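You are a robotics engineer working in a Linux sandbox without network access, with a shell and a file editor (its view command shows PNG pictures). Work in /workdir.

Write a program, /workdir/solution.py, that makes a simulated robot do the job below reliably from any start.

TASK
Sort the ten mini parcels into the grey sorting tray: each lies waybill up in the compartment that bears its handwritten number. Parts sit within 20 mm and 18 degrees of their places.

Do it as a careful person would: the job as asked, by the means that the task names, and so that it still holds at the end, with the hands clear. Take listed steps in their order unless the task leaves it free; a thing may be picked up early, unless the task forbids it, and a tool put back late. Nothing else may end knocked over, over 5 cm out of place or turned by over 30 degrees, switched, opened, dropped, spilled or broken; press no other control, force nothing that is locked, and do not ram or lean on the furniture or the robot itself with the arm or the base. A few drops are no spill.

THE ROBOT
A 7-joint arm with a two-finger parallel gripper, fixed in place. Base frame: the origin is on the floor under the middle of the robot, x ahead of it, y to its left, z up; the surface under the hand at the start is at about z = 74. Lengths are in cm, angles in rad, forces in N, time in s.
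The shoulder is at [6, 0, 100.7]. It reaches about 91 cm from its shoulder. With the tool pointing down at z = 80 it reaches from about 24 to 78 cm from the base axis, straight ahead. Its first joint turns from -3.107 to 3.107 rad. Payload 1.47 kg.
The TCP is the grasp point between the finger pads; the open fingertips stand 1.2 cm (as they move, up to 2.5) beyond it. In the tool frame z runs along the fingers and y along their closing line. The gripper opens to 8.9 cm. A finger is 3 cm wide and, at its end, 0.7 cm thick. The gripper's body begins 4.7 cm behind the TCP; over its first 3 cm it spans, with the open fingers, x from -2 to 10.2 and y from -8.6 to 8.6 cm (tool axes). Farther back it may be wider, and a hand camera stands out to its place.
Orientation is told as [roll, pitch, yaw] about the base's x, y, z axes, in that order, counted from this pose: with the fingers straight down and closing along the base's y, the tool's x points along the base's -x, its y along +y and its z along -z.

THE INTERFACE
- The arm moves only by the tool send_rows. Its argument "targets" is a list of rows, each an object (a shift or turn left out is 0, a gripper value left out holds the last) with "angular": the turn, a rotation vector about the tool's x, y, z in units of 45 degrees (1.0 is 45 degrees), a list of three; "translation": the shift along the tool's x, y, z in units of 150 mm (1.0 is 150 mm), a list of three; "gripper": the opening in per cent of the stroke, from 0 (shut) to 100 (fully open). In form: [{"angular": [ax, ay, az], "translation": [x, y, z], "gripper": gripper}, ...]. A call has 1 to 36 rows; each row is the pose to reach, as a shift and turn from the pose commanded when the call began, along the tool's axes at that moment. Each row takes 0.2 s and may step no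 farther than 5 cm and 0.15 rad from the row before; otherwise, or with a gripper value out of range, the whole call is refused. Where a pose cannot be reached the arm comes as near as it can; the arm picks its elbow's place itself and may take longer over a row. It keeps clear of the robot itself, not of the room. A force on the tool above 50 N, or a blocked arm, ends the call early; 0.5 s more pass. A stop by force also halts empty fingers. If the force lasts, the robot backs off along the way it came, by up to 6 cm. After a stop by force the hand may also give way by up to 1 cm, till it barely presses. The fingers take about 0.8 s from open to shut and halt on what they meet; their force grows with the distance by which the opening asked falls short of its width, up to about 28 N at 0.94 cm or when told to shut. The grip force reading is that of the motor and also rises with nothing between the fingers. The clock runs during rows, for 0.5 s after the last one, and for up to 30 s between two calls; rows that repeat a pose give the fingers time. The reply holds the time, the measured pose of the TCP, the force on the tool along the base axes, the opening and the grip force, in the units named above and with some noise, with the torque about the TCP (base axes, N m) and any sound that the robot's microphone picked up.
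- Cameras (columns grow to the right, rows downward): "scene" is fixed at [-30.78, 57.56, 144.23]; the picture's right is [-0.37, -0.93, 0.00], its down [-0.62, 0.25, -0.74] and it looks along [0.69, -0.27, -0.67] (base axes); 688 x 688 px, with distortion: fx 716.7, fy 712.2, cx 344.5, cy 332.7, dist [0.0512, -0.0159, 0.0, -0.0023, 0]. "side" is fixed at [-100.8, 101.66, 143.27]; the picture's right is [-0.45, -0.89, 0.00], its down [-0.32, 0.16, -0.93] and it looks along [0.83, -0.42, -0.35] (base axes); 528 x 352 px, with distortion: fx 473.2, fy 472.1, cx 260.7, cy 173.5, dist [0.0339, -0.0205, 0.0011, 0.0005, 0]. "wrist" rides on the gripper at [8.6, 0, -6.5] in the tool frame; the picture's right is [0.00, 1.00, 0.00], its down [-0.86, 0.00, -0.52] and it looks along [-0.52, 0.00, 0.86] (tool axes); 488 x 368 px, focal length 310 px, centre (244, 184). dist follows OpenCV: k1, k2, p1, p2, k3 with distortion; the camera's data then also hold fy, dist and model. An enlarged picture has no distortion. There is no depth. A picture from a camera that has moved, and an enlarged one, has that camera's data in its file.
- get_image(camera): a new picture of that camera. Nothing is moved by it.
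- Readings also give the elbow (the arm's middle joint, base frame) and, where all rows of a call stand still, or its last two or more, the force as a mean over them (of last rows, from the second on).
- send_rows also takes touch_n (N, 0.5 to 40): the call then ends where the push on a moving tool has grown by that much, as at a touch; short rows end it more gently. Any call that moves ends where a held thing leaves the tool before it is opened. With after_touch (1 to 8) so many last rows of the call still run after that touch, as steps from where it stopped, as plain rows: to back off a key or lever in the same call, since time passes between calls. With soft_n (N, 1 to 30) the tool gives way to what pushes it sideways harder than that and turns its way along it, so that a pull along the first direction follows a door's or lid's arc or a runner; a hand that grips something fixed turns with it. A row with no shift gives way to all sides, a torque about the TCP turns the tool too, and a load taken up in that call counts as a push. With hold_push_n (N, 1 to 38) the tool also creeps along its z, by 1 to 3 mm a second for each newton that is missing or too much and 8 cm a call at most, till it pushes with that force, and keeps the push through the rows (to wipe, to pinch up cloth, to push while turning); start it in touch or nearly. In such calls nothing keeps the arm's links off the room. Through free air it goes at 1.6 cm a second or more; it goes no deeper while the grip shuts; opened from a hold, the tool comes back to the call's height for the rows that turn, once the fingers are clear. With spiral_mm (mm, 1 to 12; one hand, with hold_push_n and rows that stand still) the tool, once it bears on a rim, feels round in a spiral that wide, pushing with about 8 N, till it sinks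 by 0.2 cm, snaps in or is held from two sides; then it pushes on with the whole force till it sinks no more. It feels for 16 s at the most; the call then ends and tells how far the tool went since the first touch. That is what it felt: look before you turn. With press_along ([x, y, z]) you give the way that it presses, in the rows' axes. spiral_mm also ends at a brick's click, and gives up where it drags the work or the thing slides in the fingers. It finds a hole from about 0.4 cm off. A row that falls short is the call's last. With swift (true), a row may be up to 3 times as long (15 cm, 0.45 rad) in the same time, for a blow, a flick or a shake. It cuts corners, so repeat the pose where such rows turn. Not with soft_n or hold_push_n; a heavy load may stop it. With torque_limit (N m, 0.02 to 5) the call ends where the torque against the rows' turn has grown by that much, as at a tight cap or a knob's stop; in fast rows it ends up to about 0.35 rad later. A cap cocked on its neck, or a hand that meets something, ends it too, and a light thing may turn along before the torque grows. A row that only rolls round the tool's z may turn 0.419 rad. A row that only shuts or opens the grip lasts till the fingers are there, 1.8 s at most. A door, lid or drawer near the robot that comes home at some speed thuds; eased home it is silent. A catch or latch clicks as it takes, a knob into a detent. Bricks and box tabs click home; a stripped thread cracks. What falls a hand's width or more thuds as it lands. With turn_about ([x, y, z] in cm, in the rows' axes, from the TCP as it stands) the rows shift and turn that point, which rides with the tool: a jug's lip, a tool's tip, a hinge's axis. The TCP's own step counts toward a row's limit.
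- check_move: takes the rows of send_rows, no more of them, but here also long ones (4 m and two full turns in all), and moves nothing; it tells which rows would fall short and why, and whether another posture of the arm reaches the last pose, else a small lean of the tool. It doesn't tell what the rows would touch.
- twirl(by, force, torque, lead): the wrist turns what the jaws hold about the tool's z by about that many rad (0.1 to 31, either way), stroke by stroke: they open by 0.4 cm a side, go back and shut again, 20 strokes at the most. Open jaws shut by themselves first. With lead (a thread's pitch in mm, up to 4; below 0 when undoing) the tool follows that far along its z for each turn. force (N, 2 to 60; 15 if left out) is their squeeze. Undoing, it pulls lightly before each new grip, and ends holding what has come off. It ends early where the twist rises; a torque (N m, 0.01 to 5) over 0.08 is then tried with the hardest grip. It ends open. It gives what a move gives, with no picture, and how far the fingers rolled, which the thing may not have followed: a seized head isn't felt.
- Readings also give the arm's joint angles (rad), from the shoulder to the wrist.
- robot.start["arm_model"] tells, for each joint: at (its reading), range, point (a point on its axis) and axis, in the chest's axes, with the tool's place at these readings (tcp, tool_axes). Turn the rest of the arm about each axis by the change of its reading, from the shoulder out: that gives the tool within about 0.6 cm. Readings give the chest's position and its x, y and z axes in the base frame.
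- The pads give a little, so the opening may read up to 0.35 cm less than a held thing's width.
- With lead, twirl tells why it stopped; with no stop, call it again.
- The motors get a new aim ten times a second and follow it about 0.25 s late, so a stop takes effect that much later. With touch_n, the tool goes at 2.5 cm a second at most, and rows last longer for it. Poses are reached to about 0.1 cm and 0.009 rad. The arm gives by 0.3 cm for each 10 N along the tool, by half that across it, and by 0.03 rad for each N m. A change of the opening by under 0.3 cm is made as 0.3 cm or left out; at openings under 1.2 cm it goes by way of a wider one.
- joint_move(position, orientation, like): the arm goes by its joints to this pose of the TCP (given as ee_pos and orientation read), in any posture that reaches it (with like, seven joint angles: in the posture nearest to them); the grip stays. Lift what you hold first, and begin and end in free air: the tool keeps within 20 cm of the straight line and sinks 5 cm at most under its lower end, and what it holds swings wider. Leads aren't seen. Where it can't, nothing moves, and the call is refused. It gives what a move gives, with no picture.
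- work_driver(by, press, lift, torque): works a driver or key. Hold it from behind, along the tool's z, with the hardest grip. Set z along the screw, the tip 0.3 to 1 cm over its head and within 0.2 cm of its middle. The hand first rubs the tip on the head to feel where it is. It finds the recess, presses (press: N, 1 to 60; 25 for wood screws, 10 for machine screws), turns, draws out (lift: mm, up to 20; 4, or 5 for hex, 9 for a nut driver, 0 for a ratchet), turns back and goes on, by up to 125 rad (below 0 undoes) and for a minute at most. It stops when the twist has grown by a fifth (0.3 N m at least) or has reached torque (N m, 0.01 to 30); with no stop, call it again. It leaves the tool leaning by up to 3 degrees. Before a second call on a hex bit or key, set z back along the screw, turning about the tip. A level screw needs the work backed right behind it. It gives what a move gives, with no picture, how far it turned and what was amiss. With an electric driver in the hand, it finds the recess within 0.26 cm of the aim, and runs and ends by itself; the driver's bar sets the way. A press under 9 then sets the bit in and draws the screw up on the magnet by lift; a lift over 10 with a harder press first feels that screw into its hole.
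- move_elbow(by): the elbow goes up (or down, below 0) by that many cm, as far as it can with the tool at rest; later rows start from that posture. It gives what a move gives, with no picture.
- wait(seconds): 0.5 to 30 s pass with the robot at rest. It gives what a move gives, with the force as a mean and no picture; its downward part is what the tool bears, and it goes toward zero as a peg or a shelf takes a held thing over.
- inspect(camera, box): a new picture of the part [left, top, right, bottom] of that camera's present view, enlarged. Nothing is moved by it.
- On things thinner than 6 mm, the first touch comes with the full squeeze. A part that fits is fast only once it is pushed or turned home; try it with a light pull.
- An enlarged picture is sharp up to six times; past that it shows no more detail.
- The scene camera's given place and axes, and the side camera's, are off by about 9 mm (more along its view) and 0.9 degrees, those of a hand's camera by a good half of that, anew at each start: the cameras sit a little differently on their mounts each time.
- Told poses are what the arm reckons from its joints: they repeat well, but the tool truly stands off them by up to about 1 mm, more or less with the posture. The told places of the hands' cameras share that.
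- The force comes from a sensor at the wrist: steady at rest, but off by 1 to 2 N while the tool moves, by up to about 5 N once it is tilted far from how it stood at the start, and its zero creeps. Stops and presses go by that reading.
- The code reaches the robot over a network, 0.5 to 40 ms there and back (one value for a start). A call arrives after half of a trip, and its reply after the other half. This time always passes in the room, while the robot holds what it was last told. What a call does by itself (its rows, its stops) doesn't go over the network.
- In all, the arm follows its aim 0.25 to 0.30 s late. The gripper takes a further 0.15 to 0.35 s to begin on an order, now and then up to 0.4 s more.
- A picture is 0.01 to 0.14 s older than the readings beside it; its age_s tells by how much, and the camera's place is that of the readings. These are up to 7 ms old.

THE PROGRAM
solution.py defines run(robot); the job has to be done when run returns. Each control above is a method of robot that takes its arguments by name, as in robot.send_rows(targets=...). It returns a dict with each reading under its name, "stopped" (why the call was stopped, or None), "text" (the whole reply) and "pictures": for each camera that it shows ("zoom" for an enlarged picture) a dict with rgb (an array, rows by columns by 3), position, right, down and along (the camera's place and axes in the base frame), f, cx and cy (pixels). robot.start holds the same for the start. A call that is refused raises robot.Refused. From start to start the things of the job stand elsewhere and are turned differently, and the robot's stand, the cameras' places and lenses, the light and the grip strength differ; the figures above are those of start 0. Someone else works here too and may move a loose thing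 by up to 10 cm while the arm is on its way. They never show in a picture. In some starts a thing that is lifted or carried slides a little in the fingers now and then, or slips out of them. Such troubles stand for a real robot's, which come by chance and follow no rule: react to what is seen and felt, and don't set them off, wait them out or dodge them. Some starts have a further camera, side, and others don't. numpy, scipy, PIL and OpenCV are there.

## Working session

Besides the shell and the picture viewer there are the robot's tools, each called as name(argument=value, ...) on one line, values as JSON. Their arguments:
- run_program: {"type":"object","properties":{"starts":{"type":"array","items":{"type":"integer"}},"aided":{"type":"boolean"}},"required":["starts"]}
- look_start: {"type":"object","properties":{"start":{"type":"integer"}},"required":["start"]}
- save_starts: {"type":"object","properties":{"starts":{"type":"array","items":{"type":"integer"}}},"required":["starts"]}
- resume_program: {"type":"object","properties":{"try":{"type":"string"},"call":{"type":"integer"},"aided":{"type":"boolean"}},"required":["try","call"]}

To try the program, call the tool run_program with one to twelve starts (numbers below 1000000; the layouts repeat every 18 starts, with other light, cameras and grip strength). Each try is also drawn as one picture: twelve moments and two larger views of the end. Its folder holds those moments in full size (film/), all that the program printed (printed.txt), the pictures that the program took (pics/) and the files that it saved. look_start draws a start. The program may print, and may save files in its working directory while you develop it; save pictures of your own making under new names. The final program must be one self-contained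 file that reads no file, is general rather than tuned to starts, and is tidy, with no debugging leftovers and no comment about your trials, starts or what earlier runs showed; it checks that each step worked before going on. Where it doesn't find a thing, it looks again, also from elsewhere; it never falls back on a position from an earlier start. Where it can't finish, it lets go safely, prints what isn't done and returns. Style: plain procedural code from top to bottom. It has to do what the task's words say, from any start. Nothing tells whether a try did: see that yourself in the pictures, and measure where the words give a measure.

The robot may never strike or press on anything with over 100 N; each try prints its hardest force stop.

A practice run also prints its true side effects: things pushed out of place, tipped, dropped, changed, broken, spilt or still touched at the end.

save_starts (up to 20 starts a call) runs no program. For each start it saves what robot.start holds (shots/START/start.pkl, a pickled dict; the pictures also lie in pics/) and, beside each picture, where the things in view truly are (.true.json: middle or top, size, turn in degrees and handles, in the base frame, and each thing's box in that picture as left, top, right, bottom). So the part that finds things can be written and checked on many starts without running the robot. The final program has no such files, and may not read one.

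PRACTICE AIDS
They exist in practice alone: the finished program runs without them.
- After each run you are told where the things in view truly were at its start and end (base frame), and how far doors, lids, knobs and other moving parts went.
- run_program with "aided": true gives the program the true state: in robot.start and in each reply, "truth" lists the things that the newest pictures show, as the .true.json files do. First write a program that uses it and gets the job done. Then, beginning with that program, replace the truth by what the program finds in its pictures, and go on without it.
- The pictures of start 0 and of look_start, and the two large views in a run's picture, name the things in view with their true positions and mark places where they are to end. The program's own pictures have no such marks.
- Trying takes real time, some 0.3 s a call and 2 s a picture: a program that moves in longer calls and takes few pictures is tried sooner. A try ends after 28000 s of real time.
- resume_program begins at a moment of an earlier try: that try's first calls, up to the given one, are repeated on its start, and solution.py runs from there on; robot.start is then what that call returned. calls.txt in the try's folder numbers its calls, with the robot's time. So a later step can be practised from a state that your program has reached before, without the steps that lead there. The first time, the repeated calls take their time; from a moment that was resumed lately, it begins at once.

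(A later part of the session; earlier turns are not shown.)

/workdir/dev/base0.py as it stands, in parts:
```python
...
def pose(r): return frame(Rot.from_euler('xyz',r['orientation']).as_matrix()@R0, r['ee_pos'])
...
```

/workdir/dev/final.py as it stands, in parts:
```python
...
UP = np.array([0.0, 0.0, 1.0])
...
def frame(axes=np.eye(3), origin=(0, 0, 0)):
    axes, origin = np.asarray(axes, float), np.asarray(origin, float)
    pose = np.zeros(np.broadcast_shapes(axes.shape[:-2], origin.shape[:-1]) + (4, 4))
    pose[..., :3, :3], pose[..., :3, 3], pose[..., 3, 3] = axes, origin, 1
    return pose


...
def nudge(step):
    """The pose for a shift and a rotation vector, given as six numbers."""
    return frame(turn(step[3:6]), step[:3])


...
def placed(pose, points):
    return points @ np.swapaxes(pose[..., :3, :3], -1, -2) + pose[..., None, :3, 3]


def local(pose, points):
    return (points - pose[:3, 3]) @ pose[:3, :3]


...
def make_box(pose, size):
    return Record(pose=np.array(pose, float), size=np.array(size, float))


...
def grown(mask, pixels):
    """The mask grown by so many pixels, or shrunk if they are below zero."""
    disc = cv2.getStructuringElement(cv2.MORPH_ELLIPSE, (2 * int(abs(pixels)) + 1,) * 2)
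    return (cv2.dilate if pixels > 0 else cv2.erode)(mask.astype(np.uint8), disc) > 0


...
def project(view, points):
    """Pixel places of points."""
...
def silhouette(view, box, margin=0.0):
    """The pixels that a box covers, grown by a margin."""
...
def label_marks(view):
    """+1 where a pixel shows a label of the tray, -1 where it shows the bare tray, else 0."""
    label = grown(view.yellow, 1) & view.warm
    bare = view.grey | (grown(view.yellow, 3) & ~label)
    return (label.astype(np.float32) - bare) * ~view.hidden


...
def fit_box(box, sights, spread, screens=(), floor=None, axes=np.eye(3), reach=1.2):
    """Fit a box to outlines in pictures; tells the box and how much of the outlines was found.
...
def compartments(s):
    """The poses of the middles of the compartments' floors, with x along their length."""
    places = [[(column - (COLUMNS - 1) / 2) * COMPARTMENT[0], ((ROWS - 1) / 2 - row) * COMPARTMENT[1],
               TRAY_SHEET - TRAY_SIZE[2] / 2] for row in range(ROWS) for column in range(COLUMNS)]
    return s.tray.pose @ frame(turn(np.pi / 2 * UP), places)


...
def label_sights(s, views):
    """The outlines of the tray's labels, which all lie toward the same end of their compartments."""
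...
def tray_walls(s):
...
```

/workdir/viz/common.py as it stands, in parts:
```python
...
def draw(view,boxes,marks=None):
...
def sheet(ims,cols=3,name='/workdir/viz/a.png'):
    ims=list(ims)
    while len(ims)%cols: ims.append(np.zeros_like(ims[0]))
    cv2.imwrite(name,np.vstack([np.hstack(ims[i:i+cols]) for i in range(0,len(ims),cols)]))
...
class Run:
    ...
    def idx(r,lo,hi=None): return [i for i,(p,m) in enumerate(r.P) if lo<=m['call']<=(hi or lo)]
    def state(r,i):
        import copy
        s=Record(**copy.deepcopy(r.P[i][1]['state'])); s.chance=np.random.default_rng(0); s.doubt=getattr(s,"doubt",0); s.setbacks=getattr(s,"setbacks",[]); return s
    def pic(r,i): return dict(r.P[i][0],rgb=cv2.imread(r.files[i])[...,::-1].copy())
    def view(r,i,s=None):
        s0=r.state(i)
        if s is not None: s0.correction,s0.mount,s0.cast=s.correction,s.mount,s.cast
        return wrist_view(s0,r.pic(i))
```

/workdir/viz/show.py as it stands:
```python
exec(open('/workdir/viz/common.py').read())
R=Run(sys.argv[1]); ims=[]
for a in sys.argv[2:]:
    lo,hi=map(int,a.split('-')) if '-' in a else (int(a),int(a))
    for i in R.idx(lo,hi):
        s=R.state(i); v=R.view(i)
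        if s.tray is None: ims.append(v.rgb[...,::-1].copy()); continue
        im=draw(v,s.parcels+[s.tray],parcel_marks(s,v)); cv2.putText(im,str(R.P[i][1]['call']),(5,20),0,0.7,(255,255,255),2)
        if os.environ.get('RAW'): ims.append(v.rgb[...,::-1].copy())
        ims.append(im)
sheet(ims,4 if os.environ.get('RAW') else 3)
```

```bash
cd /workdir && awk -F'[c\\]]' '$2>=490 && $2<=528' runs/024_start38/log.txt | cut -c1-330; echo; awk -F'[c\\]]' '$2>=505 && $2<=556' runs/024_start56/log.txt | cut -c1-330; python3 viz/show.py 024_start38 492-526
```

```text
[  732 c493]   refit 1 views good 118 share 0.97 moved 0.09 0.00 [10.69  5.72  3.19]
[  735 c496]   refit 1 views good 88 share 0.90 moved 0.09 0.01 [10.69  5.72  3.19]
[  739 c499]   squeeze True steps 2 gap 5.76 of 5.72 asked 5.40 F 13.1
[  748 c502]   hold shift [-0.19 -0.01  0.44] turn [1.4 0.8 0.2] gap 5.76 fit 60 0.67
[  753 c504]   follow stopped stopped in row 7: the force on the tool changed by as much as was asked; the commanded pose now lies on the row's line, as far along as the tool got {'step': 0.45, 'touch_n': 5} off 0.22 0.01 [ 0.81  0.38 -0.47  2.24  0.21  0.26 -1.42]
[  755 c505]   lowered False dz 3.96 no touch F 13.3 [ 0.86  0.31 -0.53  2.23  0.13  0.34 -1.37]
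[  755 c505]   plan 0.1s grasps 1 goals 330 tray True -> grasp [-87.  18.  -1.] 1.3 open 7.9 cost 0.5 goal [-13.65  14.62   3.86] up [-0.  -0.3  1. ] hand [-86.  18.  -1.] level 7.3
[  759 c507]   hold shift [ 0.    0.01 -0.01] turn [ 1.5 -0.1  0.1] gap 5.76 fit 63 0.70
[  770 c511]   lowered False dz 3.95 no touch F 13.3 [ 0.88  0.3  -0.54  2.26  0.11  0.29 -1.34]
[  770 c511]   plan 0.1s grasps 1 goals 330 tray True -> grasp [-87.  20.  -1.] 1.3 open 7.9 cost 0.5 goal [-13.65  14.91   3.86] up [-0.  -0.3  1. ] hand [-86.  20.  -1.] level 7.3
[  773 c513]   hold shift [ 0.01 -0.02 -0.05] turn [ 0.7  0.4 -0.1] gap 5.76 fit 62 0.73
[  780 c515]   follow stopped stopped in row 15: the force on the tool changed by as much as was asked; the commanded pose now lies on the row's line, as far along as the tool got {'step': 0.45, 'touch_n': 5} off 0.34 0.01 [ 0.82  0.39 -0.46  2.26  0.17  0.2  -1.38]
[  782 c516]   lowered False dz 3.99 no touch F 13.5 [ 0.87  0.31 -0.53  2.26  0.1   0.28 -1.34]
[  782 c516]   plan 0.1s grasps 1 goals 330 tray True -> grasp [-87.  21.  -1.] 1.3 open 7.9 cost 0.5 goal [-13.65  14.91   3.86] up [-0.  -0.3  1. ] hand [-86.  21.  -1.] level 7.3
[  786 c518]   hold shift [-0.01 -0.01  0.01] turn [ 0.7  0.1 -0.1] gap 5.76 fit 61 0.69
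[  796 c521]   lowered True dz -0.42 touch F 12.8 [ 0.78  0.42 -0.43  2.27  0.18  0.15 -1.39]
[  799 c524]   refit 1 views good 107 share 0.88 moved 0.40 0.02 [10.69  5.72  3.19]
[  799 c524] placed #52 tb(-13.4,15.3) z1.85 up[-0.01 -0.02  1.  ] size[10.69  5.72  3.19] sorted True [ 0.22 -0.21  1.55]
[  799 c524] STUDY #35 tb(33.1,-2.5) z1.90 up[-0.  0.  1.] size[10.06  5.02  3.79] n 10

[  704 c506]   lowered True dz -0.06 touch F 13.9 [ 0.1  -0.02  0.34  2.67 -0.01  0.49 -1.18]
[  708 c509]   refit 1 views good 93 share 0.75 moved 0.15 0.02 [10.38  5.22  4.25]
[  708 c509] placed #21 tb(-14.0,-6.1) z2.54 up[0.01 0.02 1.  ] size[10.38  5.22  4.25] sorted True [0.08 0.03 2.24]
[  708 c509] STUDY #? tb(-26.2,-5.9) z1.94 up[0. 0. 1.] size[10.15  5.53  3.88] n 10
[  717 c516]   refit 3 views good 188 share 0.90 moved 0.10 0.00 [10.25  5.54  3.73]
[  717 c517] study -> #58 tb(-26.3,-5.9) z1.87 up[0. 0. 1.] size[10.25  5.54  3.73] misfit [0.12 0.25]
[  718 c517]   plan 0.4s grasps 97 goals 330 tray True -> grasp [-6.  0. 20.] 1.6 open 7.7 cost -1.0 goal [ -2.12 -13.56   3.69] up [-0.   0.1  1. ] hand [93.  7. 20.] level 7.3
[  725 c520]   refit 1 views good 106 share 0.96 moved 0.04 0.00 [10.25  5.54  3.73]
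[  729 c523]   refit 1 views good 73 share 0.95 moved 0.08 0.01 [10.25  5.54  3.73]
[  733 c526]   squeeze True steps 2 gap 5.45 of 5.54 asked 5.02 F 11.5
[  749 c530]   hold shift [-0.44  0.02  1.08] turn [ 1.6 -2.6  0.3] gap 5.45 fit 53 0.83
[  750 c530]   plan 1.4s grasps 1 goals 330 tray True -> None
[  750 c530] TROUBLE a parcel could not be put where it was meant to go
[  759 c530]   plan 8.5s grasps 1 goals 176 tray False -> None
[  778 c531]   follow stopped stopped in row 20: the force on the tool changed by as much as was asked; the commanded pose now lies on the row's line, as far along as the tool got {'step': 0.3, 'touch_n': 4} off 2.09 0.00 [ 0.21 -0.27  0.15  2.82 -0.36  0.84  2.12]
[  793 c541]   refit 3 views good 180 share 0.86 moved 0.10 0.05 [10.04  5.17  4.18]
[  795 c541]   stray #? tb(-2.3,-14.2) z2.33 up[0.03 0.1  0.99] size[10.25  5.54  3.73] [-15.13  -5.8    1.38]
[  795 c541]   refit 3 views good 285 share 0.78 moved 0.24 0.12 [10.25  5.54  3.73]
[  795 c541] STUDY #? tb(-2.2,-13.9) z2.30 up[ 0.   -0.02  1.  ] size[10.25  5.54  3.73] n 10
[  807 c549]   refit 4 views good 327 share 0.70 moved 0.10 0.04 [10.25  5.54  3.73]
[  807 c549]   refit 4 views good 183 share 0.68 moved 0.30 0.04 [10.12  5.39  3.75]
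[  809 c549]   stray #? tb(-2.3,-14.0) z2.51 up[0.06 0.02 1.  ] size[10.25  5.54  3.73] [-14.95  -5.74   1.56]
[  809 c549]   refit 4 views good 328 share 0.70 moved 0.24 0.06 [10.25  5.54  3.73]
[  811 c550] study -> #58 tb(-2.2,-14.0) z2.30 up[0.01 0.02 1.  ] size[10.25  5.54  3.73] misfit [0.13 0.25]
[  811 c550] STUDY #? tb(15.6,-2.5) z1.84 up[0. 0. 1.] size[8.98 4.93 3.68] n 10
```

View /workdir/viz/a.png

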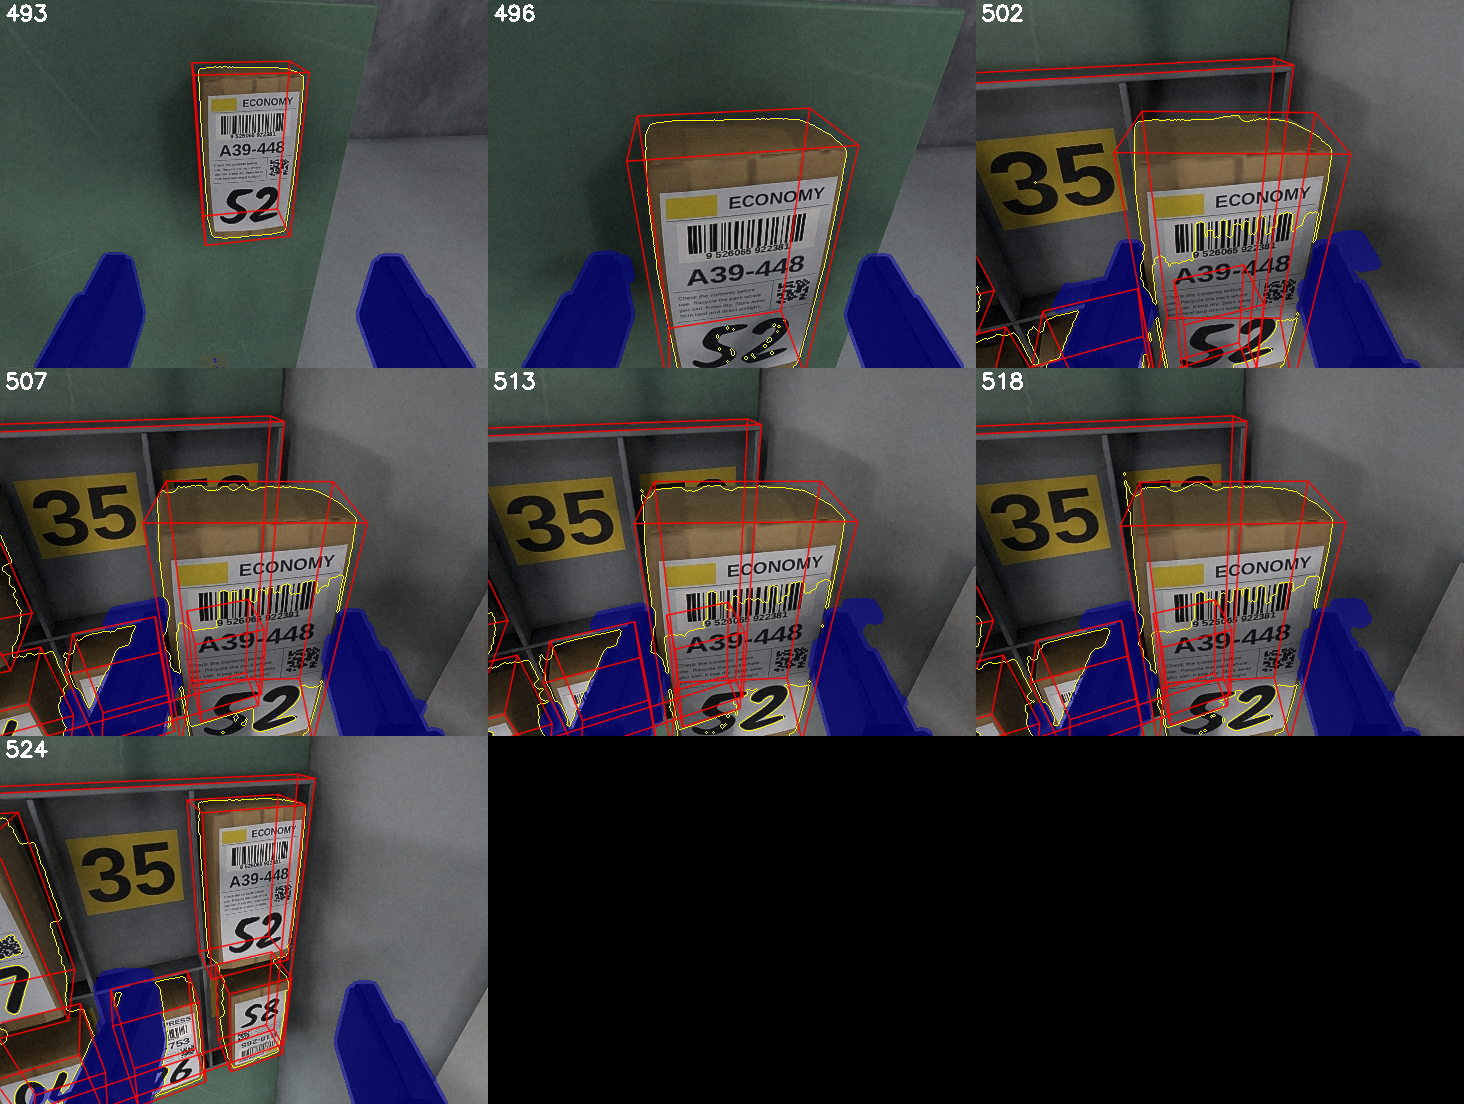

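```bash
cd /workdir && cat > viz/g1.py <<'EOF'
exec(open('/workdir/viz/common.py').read())
ims=[]
for run in ('024_start38','024_start20','024_start56','024_start74'):
    r=Run(run); lines=open(r.d+'/log.txt').read().split('\n')
    import re
    cs=[int(re.search(r'c(\d+)\]',l)[1]) for l in lines if 'hold shift' in l]
    out=[]
    for c in cs:
        i=r.idx(c)[-1]; s=r.state(i); v=r.view(i)
        if not out:
            base=[r.view(k,s) for k in range(3,16)]; parts=[p for _,_,p in label_sights(s,base)[:10]]
        sights=[(v,label_marks(v),p) for p in parts]
        f=fit_box(s.tray,sights,[1,1,1e-3,1e-4,1e-4,1e-4]+[1e-3]*3,tray_walls(s)+[make_box(p.pose,p.size+0.6) for p in s.parcels],reach=0.6)
        d=(f.box.pose-s.tray.pose)[:3,3]
        out.append([c,f.good,*(d@s.tray.pose[:3,:3])[:2],*(d@s.tool[:3,:3])[:2]])
        if run=='024_start38' and c in(502,518): ims.append(cv2.resize(draw(v,tray_walls(s)+[p(s.tray) for p in parts]),None,fx=2,fy=2))
    print(run); print(np.array(out).T)
sheet(ims,2)
EOF
python3 viz/g1.py
```

```text
024_start38
[[ 73.    98.   172.   197.   237.   317.   344.   420.   502.   507.   513.   518.   545.  ]
 [ 60.     6.    75.    97.    20.    42.    16.     2.    26.    43.    37.    44.     0.  ]
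 [ -0.05  -0.    -0.05  -0.01  -0.01  -0.15  -0.02   0.    -0.03  -0.05  -0.05  -0.06   0.  ]
 [ -0.12   0.17  -0.09   0.14   0.08  -0.11  -0.13   0.05  -0.05  -0.1   -0.05  -0.09   0.  ]
 [  0.12   0.16   0.09   0.14   0.08   0.11   0.13  -0.05   0.05   0.1    0.05   0.09   0.  ]
 [  0.05  -0.     0.05  -0.01  -0.01   0.14   0.02   0.     0.03   0.05   0.04   0.06   0.  ]]
024_start20
[[ 69.    95.   135.   164.   243.   323.   350.   380.   457.   533.  ]
 [ 37.    75.    84.    61.    65.    58.    26.    16.    15.     1.  ]
 [  0.31   0.14   0.15  -0.09   0.2    0.03   0.18   0.19   0.02   0.01]
 [  0.19   0.33   0.11   0.38   0.26   0.48   0.35   0.22   0.28   0.  ]
 [ -0.18   0.33  -0.11   0.37   0.26   0.48   0.35   0.22  -0.28   0.  ]
 [ -0.31   0.14  -0.15  -0.09   0.21   0.03   0.18   0.19  -0.02  -0.01]]
024_start56
[[ 71.   228.   263.   503.   530.   573.   598.   626.   657.   686.   715.  ]
 [ 59.    40.    33.    28.     0.    22.    25.    28.    14.    20.     0.  ]
 [  0.01   0.03   0.04   0.09   0.    -0.03   0.06  -0.05   0.02  -0.05   0.  ]
 [ -0.13  -0.11   0.05   0.06   0.    -0.13   0.09  -0.22  -0.16  -0.08   0.  ]
 [  0.13   0.11  -0.05   0.06   0.     0.14   0.09   0.22   0.15   0.08   0.  ]
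 [ -0.01  -0.03  -0.04   0.09   0.     0.03   0.06   0.05  -0.02   0.04   0.  ]]
024_start74
[[ 73.    98.   123.   164.   194.   297.   370.   395.   491.   568.  ]
 [ 43.     0.    86.    34.    31.    60.    48.    14.     2.     0.  ]
 [  0.02   0.     0.05   0.06   0.05   0.09   0.04   0.02  -0.     0.  ]
 [  0.1    0.    -0.13  -0.04  -0.02   0.07   0.01   0.07   0.03   0.  ]
 [  0.1    0.     0.13   0.04  -0.02   0.07   0.01   0.07  -0.03   0.  ]
 [  0.02   0.    -0.05  -0.06   0.05   0.09   0.03   0.02  -0.     0.  ]]
```

View /workdir/viz/a.png

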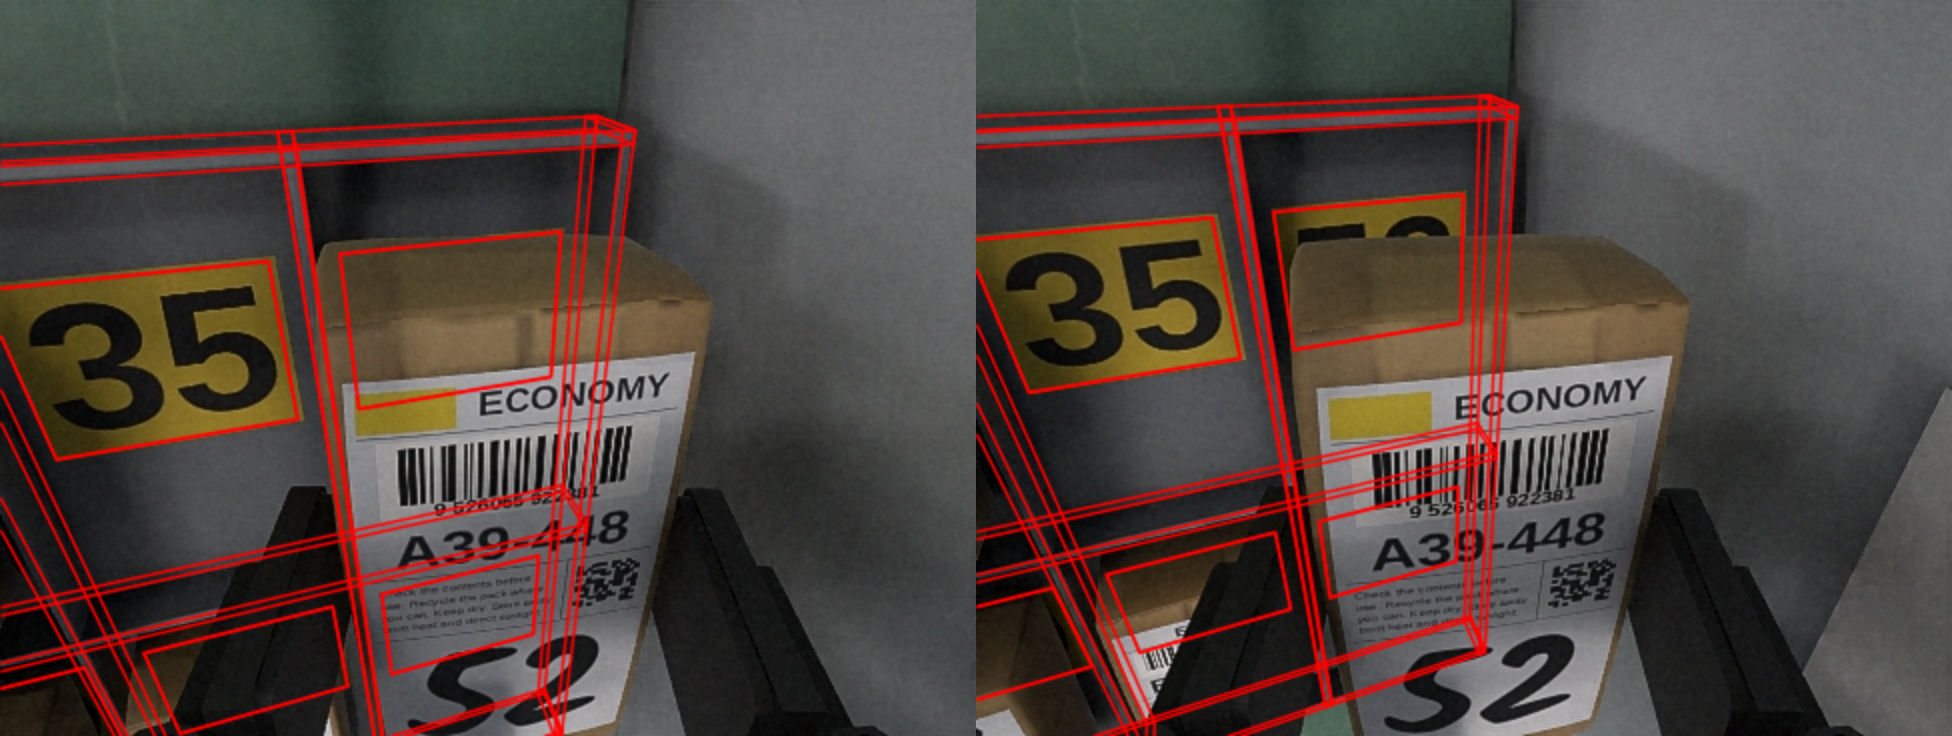

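```bash
cd /workdir && cat > viz/g2.py <<'EOF'
exec(open('/workdir/viz/common.py').read())
import re
A=[]
for d in sorted(glob.glob('/workdir/runs/012*')+glob.glob('/workdir/runs/02[14]*')):
    P=pickle.load(open(d+'/pics.pkl','rb')); tool={m['call']:m['state'] for p,m in P}; sh=np.zeros(3); tn=np.zeros(3); rows=[]
    for l in open(d+'/log.txt'):
        m=re.search(r'c(\d+)\]',l)
        if not m: continue
        c=int(m[1]); V=lambda x:np.array(x.split(),float)
        if 'STUDY' in l: sh=np.zeros(3); tn=np.zeros(3)
        m=re.search(r'hold shift \[(.*?)\] turn \[(.*?)\]',l)
        if m: sh=sh+V(m[1]); tn=tn+V(m[2])
        m=re.search(r'lowered True dz (-?[\d.]+)',l)
        if m: dz=float(m[1])
        m=re.search(r'placed #(\d+).*sorted True \[(.*?)\]',l)
        if m:
            s=Record(**tool[c]); e=compartments(s)[0][:3,:2]@V(m[2])[:2]; e=e@s.tool[:3,:2]
            rows.append([int(m[1]),*e,*sh[[0,2]],tn[1],dz])
    rows=np.array(rows); print(d[14:],'mean',rows[:,1:].mean(0),'sd',rows[:,1:3].std(0)); A.append(rows)
A=np.vstack(A); print(A[:,1:].mean(0),A[:,1:].std(0))
for n in np.unique(A[:,0]): print(n,A[A[:,0]==n,1:].mean(0),A[A[:,0]==n,1].std().round(2))
X=np.c_[A[:,3:6],np.ones(len(A))]; print('ex ~ shx shz turn 1',np.linalg.lstsq(X,A[:,1],rcond=None)[0])
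print(A[np.argsort(-np.abs(A[:,1]))[:14]])
EOF
python3 viz/g2.py
```

```text
012_start10 mean [ 0.13 -0.07 -0.24  0.26 -1.18 -0.07] sd [0.07 0.13]
012_start11 mean [-0.02 -0.11 -0.08  0.18 -0.75 -0.03] sd [0.09 0.03]
012_start12 mean [ 0.05  0.07 -0.07  0.3  -0.89 -0.07] sd [0.09 0.08]
012_start13 mean [ 0.01  0.07 -0.02  0.17 -0.45 -0.01] sd [0.09 0.14]
012_start15 mean [ 0.03 -0.05 -0.13  0.18 -0.73  0.06] sd [0.1 0.1]
012_start16 mean [ 0.13 -0.03 -0.15  0.19 -0.9  -0.08] sd [0.1  0.04]
012_start17 mean [ 0.06  0.02 -0.1   0.21 -0.06 -0.04] sd [0.08 0.05]
012_start3 mean [ 0.02 -0.02 -0.11  0.22 -0.59  0.  ] sd [0.1  0.05]
012_start6 mean [ 0.03  0.03 -0.01  0.23 -0.32  0.01] sd [0.1  0.03]
012_start7 mean [ 0.07 -0.02 -0.15  0.15 -0.1   0.05] sd [0.17 0.12]
012_start8 mean [ 0.09  0.05 -0.17  0.23 -0.78 -0.07] sd [0.12 0.06]
012_start9 mean [ 0.04  0.18 -0.12  0.31 -0.73  0.01] sd [0.07 0.17]
021_start7 mean [ 0.1  -0.03 -0.12  0.34 -0.15 -0.04] sd [0.07 0.08]
024_start20 mean [ 0.13 -0.   -0.19  0.17 -0.47 -0.05] sd [0.08 0.3 ]
024_start38 mean [ 0.04  0.08 -0.15  0.2  -0.22 -0.06] sd [0.13 0.13]
024_start56 mean [ 0.06  0.05 -0.17  0.23 -0.38 -0.03] sd [0.05 0.23]
024_start74 mean [ 0.03  0.07 -0.1   0.22 -0.25 -0.04] sd [0.08 0.11]
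[ 0.06  0.02 -0.12  0.22 -0.54 -0.03] [0.11 0.15 0.12 0.15 1.15 0.18]
16.0 [ 0.09  0.04 -0.12  0.22 -0.87  0.03] 0.08
21.0 [-0.03  0.   -0.05  0.19  0.27  0.03] 0.12
27.0 [ 0.07  0.05 -0.16  0.29 -0.46 -0.1 ] 0.11
35.0 [ 0.04 -0.03 -0.11  0.15 -0.92  0.06] 0.06
52.0 [ 0.05 -0.02 -0.13  0.24 -0.56 -0.19] 0.1
58.0 [ 0.06 -0.03 -0.08  0.18  0.17 -0.07] 0.14
63.0 [ 0.06  0.06 -0.09  0.2  -0.05 -0.02] 0.11
70.0 [ 0.14  0.04 -0.25  0.22 -1.76  0.07] 0.08
76.0 [ 0.05 -0.   -0.14  0.26 -0.77 -0.04] 0.08
85.0 [ 0.06  0.05 -0.11  0.28 -0.51 -0.03] 0.08
ex ~ shx shz turn 1 [-0.41  0.07 -0.01 -0.01]
[[58.    0.34  0.13 -0.19  0.35  0.4  -0.11]
 [27.    0.33 -0.04 -0.44  0.4  -2.8  -0.04]
 [21.   -0.32 -0.1   0.13 -0.03  2.2   0.38]
 [58.    0.28 -0.01 -0.17  0.13 -1.5  -0.06]
 [52.    0.27  0.12 -0.26  0.25 -0.7   0.12]
 [70.    0.26  0.08 -0.31  0.09 -1.4   0.07]
 [70.    0.25 -0.09 -0.18  0.2  -1.4   0.03]
 [85.    0.25 -0.01 -0.21  0.23 -0.8  -0.09]
 [27.    0.24 -0.   -0.24  0.24  0.3  -0.18]
 [70.    0.23  0.07 -0.42  0.19 -3.3   0.31]
 [52.   -0.22 -0.2  -0.19  0.39  1.2  -0.42]
 [21.   -0.22 -0.05  0.07 -0.09  1.    0.27]
 [70.    0.21  0.2  -0.46  0.55 -1.2   0.09]
 [58.    0.21 -0.59 -0.42  0.25  1.4  -0.06]]
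```

```bash
cd /workdir && cat > viz/g3.py <<'EOF'
exec(open('/workdir/viz/common.py').read())
r=Run('024_start38'); ims=[]
for c in (496,502,507,513,518,524):
    i=r.idx(c)[-1]; s=r.state(i); C=compartments(s)[s.numbers.index(52)]; T=np.linalg.inv(C)@s.tool
    print(c,'tool',T[:3,3],'x',T[:3,0],end=' ')
    if s.held:
        Pp=np.linalg.inv(C)@s.held[0].pose; print('parcel',Pp[:3,3],Pp[:3,0],s.held[1].hold[:3,3],end='')
    print()
    ims.append(r.pic(i)['rgb'])
sheet([cv2.resize(np.dstack([ims[0][...,1],ims[k][...,1],ims[k][...,1]])[80:,100:420],None,fx=2.5,fy=2.5) for k in (1,2,3,4)],2)
EOF
python3 viz/g3.py
```

```text
496 tool [-29.03 -27.23   3.8 ] x [ 0.04 -1.    0.  ] 
502 tool [-0.07 -1.63  8.84] x [-1.  0. -0.] parcel [-0.06 -0.88  6.43] [-1.  0. -0.] [ 0.   -0.    2.52]
507 tool [-0.26 -1.82 12.47] x [-1.   -0.   -0.02] parcel [-0.01 -0.91  9.65] [-1.   -0.   -0.01] [-0.19 -0.01  2.96]
513 tool [-0.33 -1.54 12.45] x [-1.   -0.01 -0.02] parcel [-0.11 -0.53  9.68] [-1. -0. -0.] [-0.19 -0.01  2.95]
518 tool [-0.26 -1.55 12.49] x [-1.   -0.   -0.02] parcel [-0.03 -0.56  9.77] [-1. -0. -0.] [-0.18 -0.03  2.89]
524 tool [ 0.07 -4.93 13.02] x [-1.    0.   -0.02] 
```

View /workdir/viz/a.png

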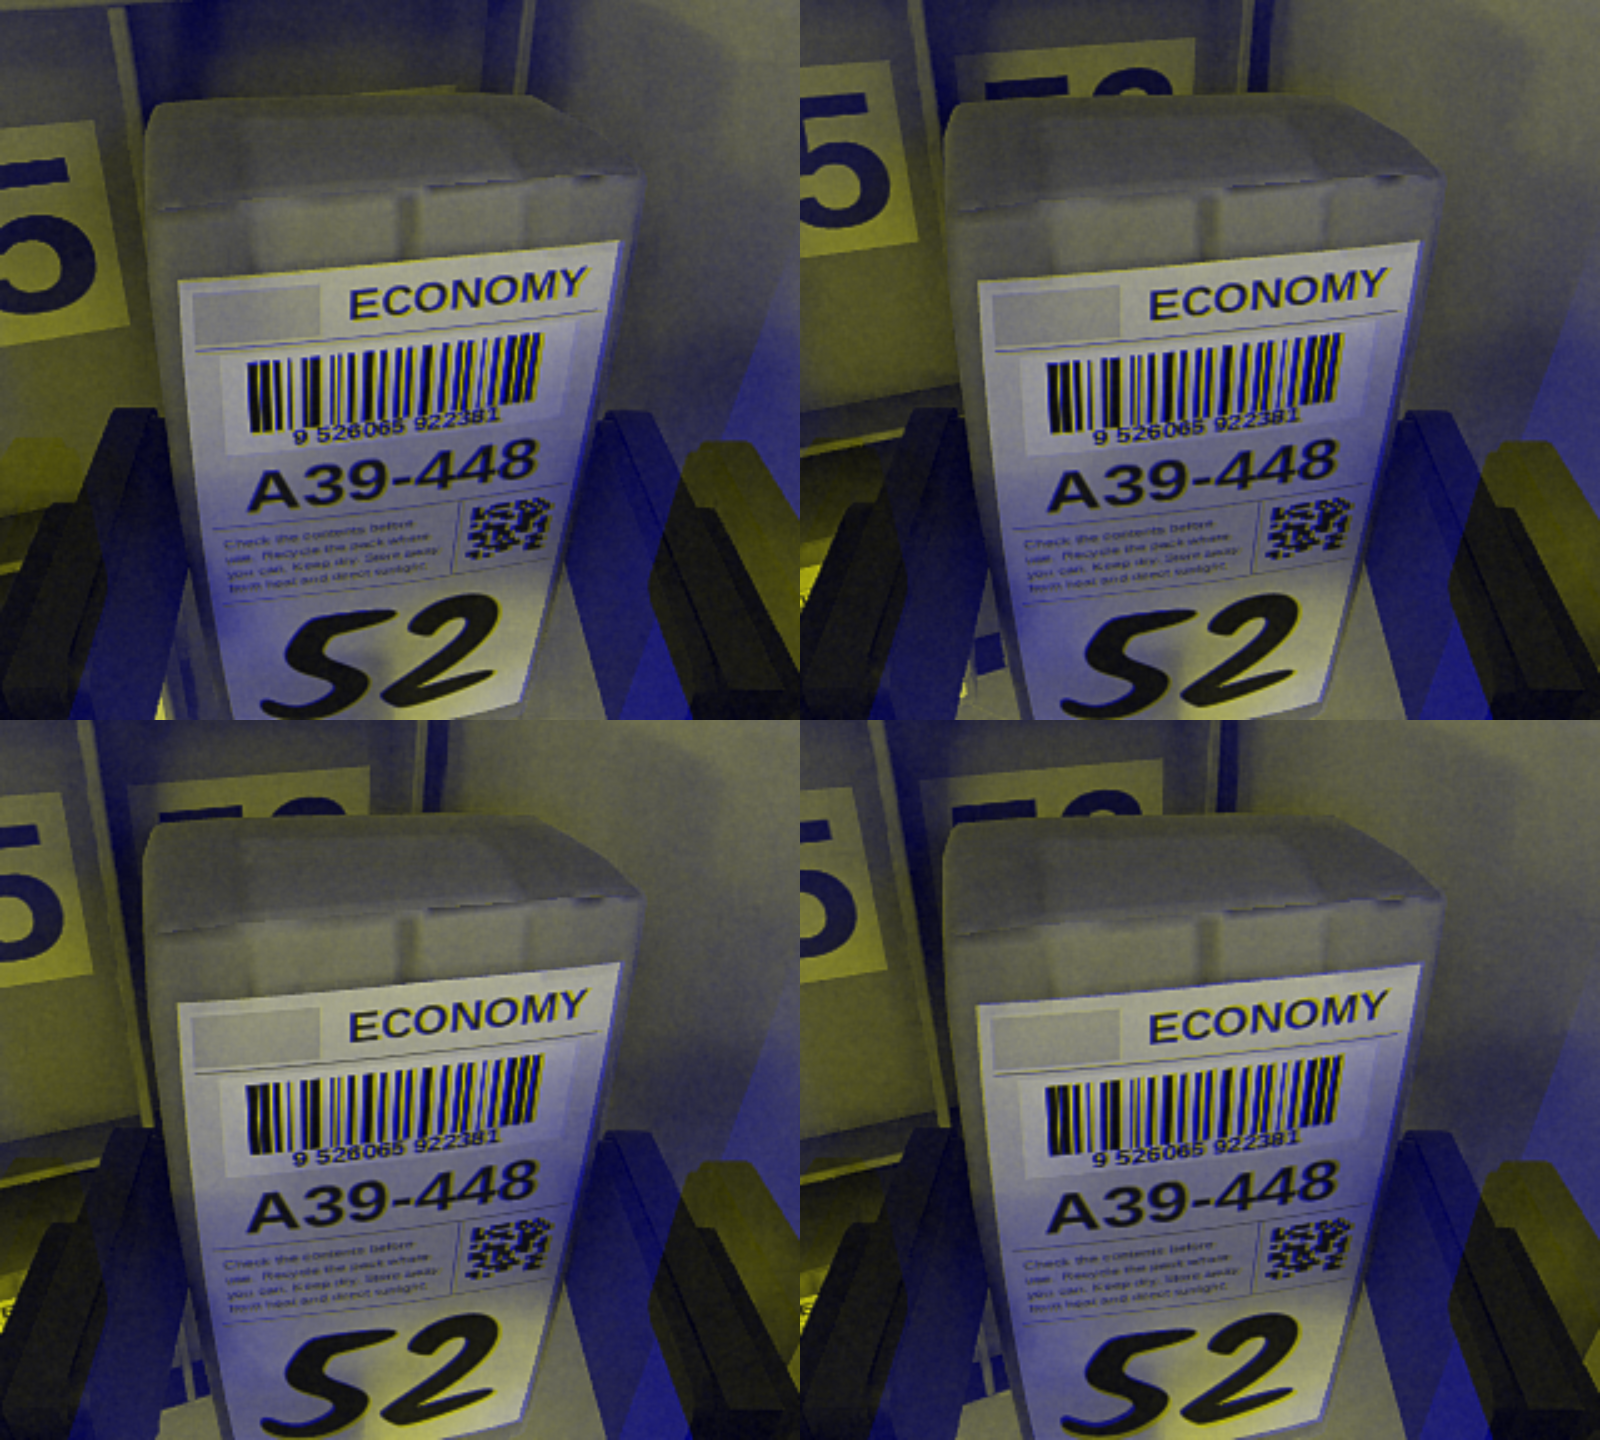

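```bash
cd /workdir && cat > viz/g4.py <<'EOF'
exec(open('/workdir/viz/common.py').read())
import re
def print_features(view, mask):
    grey = view.rgb[..., 1].astype(np.float32) + 4
    even = np.clip(128 * grey / cv2.GaussianBlur(grey, (0, 0), 12), 0, 255).astype(np.uint8)
    spots, looks = cv2.SIFT_create().detectAndCompute(even, (mask & ~view.hidden).astype(np.uint8))
    return np.array([spot.pt for spot in spots]), looks

def track_top(box, before, after):
    top = make_box(box.pose @ frame(origin=box.size[2] / 2 * UP), (box.size - 0.8) * [1, 1, 0])
    old, old_looks = print_features(before, silhouette(before, top) & ~grown(before.hidden, 6))
    new, new_looks = print_features(after, silhouette(before, top, 3.0))
    if min(len(old), len(new)) < 10:
        return None,0
    pairs = cv2.BFMatcher().knnMatch(old_looks, new_looks, 2)
    pairs = [(a.queryIdx, a.trainIdx) for a, b in pairs if a.distance < 0.8 * b.distance]
    if len(pairs) < 10: return None,0
    first, second = np.transpose(pairs)
    rays = np.c_[(old[first] - before.centre) / before.f, np.ones(len(first))] @ before.pose[:3, :3].T
    eye, rays = local(box.pose, before.pose[:3, 3]), rays @ box.pose[:3, :3]
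    points = eye + rays * (box.size[2] / 2 - eye[2]) / rays[:, 2:]
    agree = cv2.findHomography(old[first], new[second], cv2.RANSAC, 1.5)[1].ravel() > 0
    if agree.sum() < 10: return None,agree.sum()
    carried = after.pose @ np.linalg.inv(before.pose) @ box.pose
    def misses(step):
        pixels = project(after, placed(carried @ nudge(step), points[agree]))
        return np.r_[(pixels - new[second[agree]]).ravel(), step * [0.3, 0.3, 0.3, 3, 3, 3]]
    return carried @ nudge(optimize.least_squares(misses, np.zeros(6)).x),agree.sum()
ims=[]
for run in ('024_start38','024_start20','024_start56','024_start74','021_start7'):
    r=Run(run); ref=None; print(run)
    for l in open(r.d+'/log.txt'):
        m=re.search(r'c(\d+)\]',l)
        if not m: continue
        c=int(m[1])
        if 'refit 1 views' in l: ref=c
        if 'hold shift' in l:
            i,j=r.idx(ref)[-1],r.idx(c)[-1]; s0,s=r.state(i),r.state(j)
            p0=min(s0.parcels,key=lambda p:np.linalg.norm(p.pose[:3,3]-s0.tool[:3,3]))
            pose,n=track_top(p0,r.view(i),r.view(j)); h0=s.held[1].hold
            if pose is None: print('\n',c,'FAIL',n,end=''); ims+=[r.pic(i)['rgb'][...,::-1],r.pic(j)['rgb'][...,::-1]]; continue
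            h=np.linalg.inv(s.tool)@pose
            print('\n',c,n,'new',h[:3,3]-h0[:3,3],np.degrees(Rotation.from_matrix(h[:3,:3]@h0[:3,:3].T).as_rotvec()).round(1),'old',l[l.index('shift')+6:l.index('gap')],end='')
        if 'lowered' in l and 'tray True' in last: print(l[l.index('lowered')+7:l.index(' F ')],end='')
        if 'plan' in l: last=l
    print()
if ims: sheet(ims,4)
EOF
python3 viz/g4.py
```

```text
024_start38

 73 60 new [-0.09 -0.   -0.01] [-0.  -0.7  0.1] old [-0.06  0.01  0.06] turn [ 0.1 -0.5  0.3]  True dz -0.01 touch
 98 147 new [-0.07 -0.04  0.04] [ 0.2 -0.3  0.1] old [-0.19  0.01  0.17] turn [0.4 0.5 0. ]  True dz -0.49 touch
 172 156 new [-0.09  0.07  0.08] [ 0.1 -0.5  0.1] old [-0.3   0.01  0.38] turn [ 0.7 -0.8  0.1]  True dz -0.14 touch
 197 159 new [-0.1   0.06  0.06] [-0.2 -0.8  0.4] old [-0.28  0.02  0.15] turn [ 0.6 -3.1  0.2]  True dz 0.09 touch
 237 119 new [-0.14  0.1   0.05] [-4.8 -1.3 -0. ] old [-0.15  0.03  0.15] turn [ 0.9 -1.   0.2]  True dz 0.25 touch
 317 73 new [-0.18  0.06  0.24] [ 0.2 -0.7  0. ] old [-0.15  0.03  0.36] turn [ 1.1 -0.   0.2]  True dz -0.09 touch
 344 112 new [-0.15 -0.    0.12] [-0.3 -0.2  0.1] old [-0.11  0.01  0.19] turn [ 0.4 -0.2  0.4]  True dz 0.03 touch
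 420 64 new [-0.14  0.1   0.03] [ 0.  -0.8 -0.5] old [-0.05  0.02  0.  ] turn [1.1 0.9 0.3]  True dz 0.21 touch
 502 142 new [-0.05 -0.2   0.02] [ 9.9 -0.9  0.3] old [-0.19 -0.01  0.44] turn [1.4 0.8 0.2]  False dz 3.96 no touch
 507 133 new [ 0.15 -0.14 -0.41] [ 8.4 -1.4 -0.2] old [ 0.    0.01 -0.01] turn [ 1.5 -0.1  0.1]  False dz 3.95 no touch
 513 147 new [ 0.16 -0.18 -0.41] [ 6.9 -0.7 -0.3] old [ 0.01 -0.02 -0.05] turn [ 0.7  0.4 -0.1]  False dz 3.99 no touch
 518 140 new [ 0.15 -0.16 -0.35] [ 6.1 -0.8 -0.3] old [-0.01 -0.01  0.01] turn [ 0.7  0.1 -0.1]  True dz -0.42 touch
 545 103 new [-0.07  0.01  0.03] [ 0.8 -0.3 -0.2] old [-0.02  0.    0.11] turn [ 0.4  0.8 -0.2]  True dz -0.01 touch
024_start20

 69 141 new [-0.2   0.02  0.07] [ 0.6 -1.   0.4] old [-0.42  0.01  0.25] turn [-0.3  1.4  0.4]  True dz -0.06 touch
 95 95 new [-0.16 -0.13  0.08] [-0.2 -0.4  0.3] old [-0.31  0.01  0.09] turn [-0.4 -1.4  0.3]  True dz 0.07 touch
 135 95 new [-0.02 -0.14  0.02] [ 4.9 -0.4  0.2] old [-0.18 -0.01  0.27] turn [ 1.8 -0.5 -0.5]  True dz -0.23 touch
 164 148 new [-0.05  0.16 -0.02] [-4.6 -0.3 -0.8] old [-0.22  0.    0.1 ] turn [-1.7 -2.   0.5]  True dz -0.39 touch
 243 123 new [-0.11  0.12  0.09] [ 0.1 -0.5  0.2] old [-0.12  0.    0.29] turn [-0.7 -0.3  0. ]  True dz -0.12 touch
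 323 73 new [-0.1   0.08  0.11] [ 0.1 -0.6  0.3] old [-0.14  0.01  0.21] turn [0.6 0.7 0.3]  True dz -0.05 touch
 350 122 new [-0.07 -0.16  0.05] [ 0.2 -0.6  0.5] old [-0.15  0.    0.12] turn [ 0.3 -0.7  0.4]  True dz 0.01 touch
 380 86 new [-0.05  0.03  0.08] [-0.3 -0.1 -0.1] old [-0.12 -0.01  0.24] turn [ 0.4 -0.4  0.1]  True dz -0.13 touch
 457 143 new [-0.07 -0.03  0.13] [ 0.2 -0.6 -0.2] old [-0.12  0.01  0.14] turn [-0.5  0.8 -0.1]  True dz 0.08 touch
 533 112 new [-0.16  0.08  0.09] [-0.1 -0.8  0.1] old [-0.12 -0.    0.04] turn [-1.8 -2.3 -0.1]  True dz 0.33 touch
024_start56

 71 189 new [-0.08 -0.01  0.02] [ 0.2 -0.5  0.3] old [-0.18  0.02  0.26] turn [ 0.2 -0.6  0.3]  True dz -0.17 touch
 228 79 new [-0.03 -0.01  0.04] [ 0.1 -0.2 -0.2] old [-0.15 -0.01  0.19] turn [-0.2  0.9 -0.3]  True dz -0.04 touch
 263 176 new [-0.09  0.1   0.06] [-4.9 -0.7 -0.2] old [-0.28  0.02  0.24] turn [ 0.4 -1.7  0.3]  True dz 0.18 no touch
 503 81 new [-0.12 -0.02  0.07] [ 0.4 -0.7  0.6] old [0.03 0.01 0.17] turn [0.2 0.6 0.3]  True dz -0.06 touch
 530 135 new [-0.45  0.02  1.21] [ 0.6 -2.  -0.2] old [-0.44  0.02  1.08] turn [ 1.6 -2.6  0.3] 
 573 104 new [-0.09  0.02  0.09] [-0.2 -0.6  0.1] old [-0.19  0.02  0.19] turn [ 0.8 -1.2  0.4]  True dz -0.04 touch
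 598 173 new [-0.1  -0.01  0.16] [-0.1 -0.6  0.4] old [-0.24 -0.01  0.4 ] turn [-0.2 -0.9  0.3]  True dz -0.18 touch
 626 202 new [-0.12  0.06  0.14] [-0.1 -0.8  0. ] old [-0.16  0.01  0.25] turn [ 0.7 -0.   0.2]  True dz -0.06 touch
 657 144 new [-0.14 -0.16  0.4 ] [ 5.2 -0.1  0. ] old [-0.32 -0.02  0.55] turn [ 2.  0. -0.] 
 686 174 new [-0.14  0.03  0.06] [ 0.1 -0.4  0.2] old [-0.24  0.01  0.22] turn [0.6 0.9 0.2]  True dz -0.01 touch
 715 64 new [-0.06 -0.01  0.17] [-0.  -0.5 -0.1] old [-0.11  0.01  0.12] turn [ 0.9 -1.4  0. ]  True dz 0.15 touch
024_start74

 73 55 new [-0.06 -0.03  0.13] [ 0.3 -0.5  0.6] old [-0.08  0.02  0.14] turn [ 0.3 -0.8  0.4]  True dz 0.11 touch
 98 196 new [-0.06 -0.02  0.02] [ 0.5 -0.8  0.2] old [-0.13  0.01  0.13] turn [-0.1 -1.9  0.2]  True dz -0.59 no touch
 123 216 new [-0.05  0.06  0.09] [ 0.1 -0.3  0.1] old [-0.09  0.01  0.22] turn [ 0.3 -1.1  0.1]  True dz 0.02 no touch
 164 203 new [0.06 0.04 0.05] [-4.7 -1.  -0.6] old [-0.04  0.    0.27] turn [-0.3 -0.4 -0.1]  True dz 0.07 touch
 194 145 new [-0.29  0.14  0.15] [-5.1 -1.   0.1] old [-0.19  0.03  0.33] turn [ 1.4 -0.1  0.1]  True dz 0.04 touch
 297 192 new [-0.1   0.    0.06] [-0.1 -0.8  0.2] old [-0.14 -0.    0.42] turn [-0.7  0.6 -0. ]  True dz -0.26 touch
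 370 92 new [-0.14  0.06  0.09] [ 0.4 -0.9  0. ] old [-0.2   0.02  0.28] turn [ 1.6 -0.5  0.3]  True dz 0.16 touch
 395 151 new [-0.07  0.    0.09] [ 0.1 -0.7  0. ] old [-0.02  0.01  0.2 ] turn [-0.   0.8  0.1]  True dz 0.00 touch
 491 184 new [-0.1   0.02  0.03] [-0.  -0.6 -0.4] old [-0.13  0.01  0.16] turn [-0.1  0.1  0.2]  True dz -0.03 touch
 568 213 new [-0.04 -0.1   0.06] [ 0.3 -0.7 -0. ] old [0.02 0.01 0.09] turn [-0.1  0.8  0.2]  True dz 0.05 touch
021_start7

 92 60 new [-0.09  0.01  0.13] [-0.1 -0.4  0.9] old [-0.12  0.    0.24] turn [-0.8  0.5  0.9]  True dz 0.00 touch
 208 109 new [-0.12  0.01 -0.05] [ 0.3 -0.6 -0.5] old [-0.34  0.01  0.12] turn [ 0.4 -1.2 -0.3]  True dz -0.04 touch
 309 56 new [-0.02  0.03  0.63] [ 0.  -0.  -0.4] old [-0.18 -0.01  0.84] turn [-0.3 -0.4 -0.6] 
 311 62 new [ 0.1   0.08 -0.17] [ 0.1  0.1 -0.2] old [-0.01  0.01  0.01] turn [ 0.5 -0.1 -0.1]  True dz -0.17 touch
 341 39 new [-0.06 -0.02  0.47] [0.  2.5 0.2] old [-0.16  0.    0.54] turn [0.3 2.1 0.2]  True dz -0.05 touch
 446 108 new [-0.07  0.    0.09] [ 0.  -0.6 -1.8] old [-0.16  0.    0.22] turn [-0.4 -0.9 -0.9] 
 532 49 new [-0.03  0.03  0.48] [-0.2 -0.6  0.1] old [-0.07  0.02  0.66] turn [1.  0.1 0.2] 
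 535 57 new [ 0.01 -0.02 -0.11] [-1.  -1.1 -0.1] old [-0.01 -0.01  0.05] turn [-0.3 -0.4 -0. ]  True dz -0.15 touch
 559 FAIL 0
 594 FAIL 0 True dz 0.02 touch
 622 FAIL 5 True dz 0.09 touch
 697 89 new [-0.02  0.02  0.06] [-0.4 -0.2 -0. ] old [-0.06  0.    0.12] turn [-0.2 -1.1 -0.2]  True dz -0.04 touch
```

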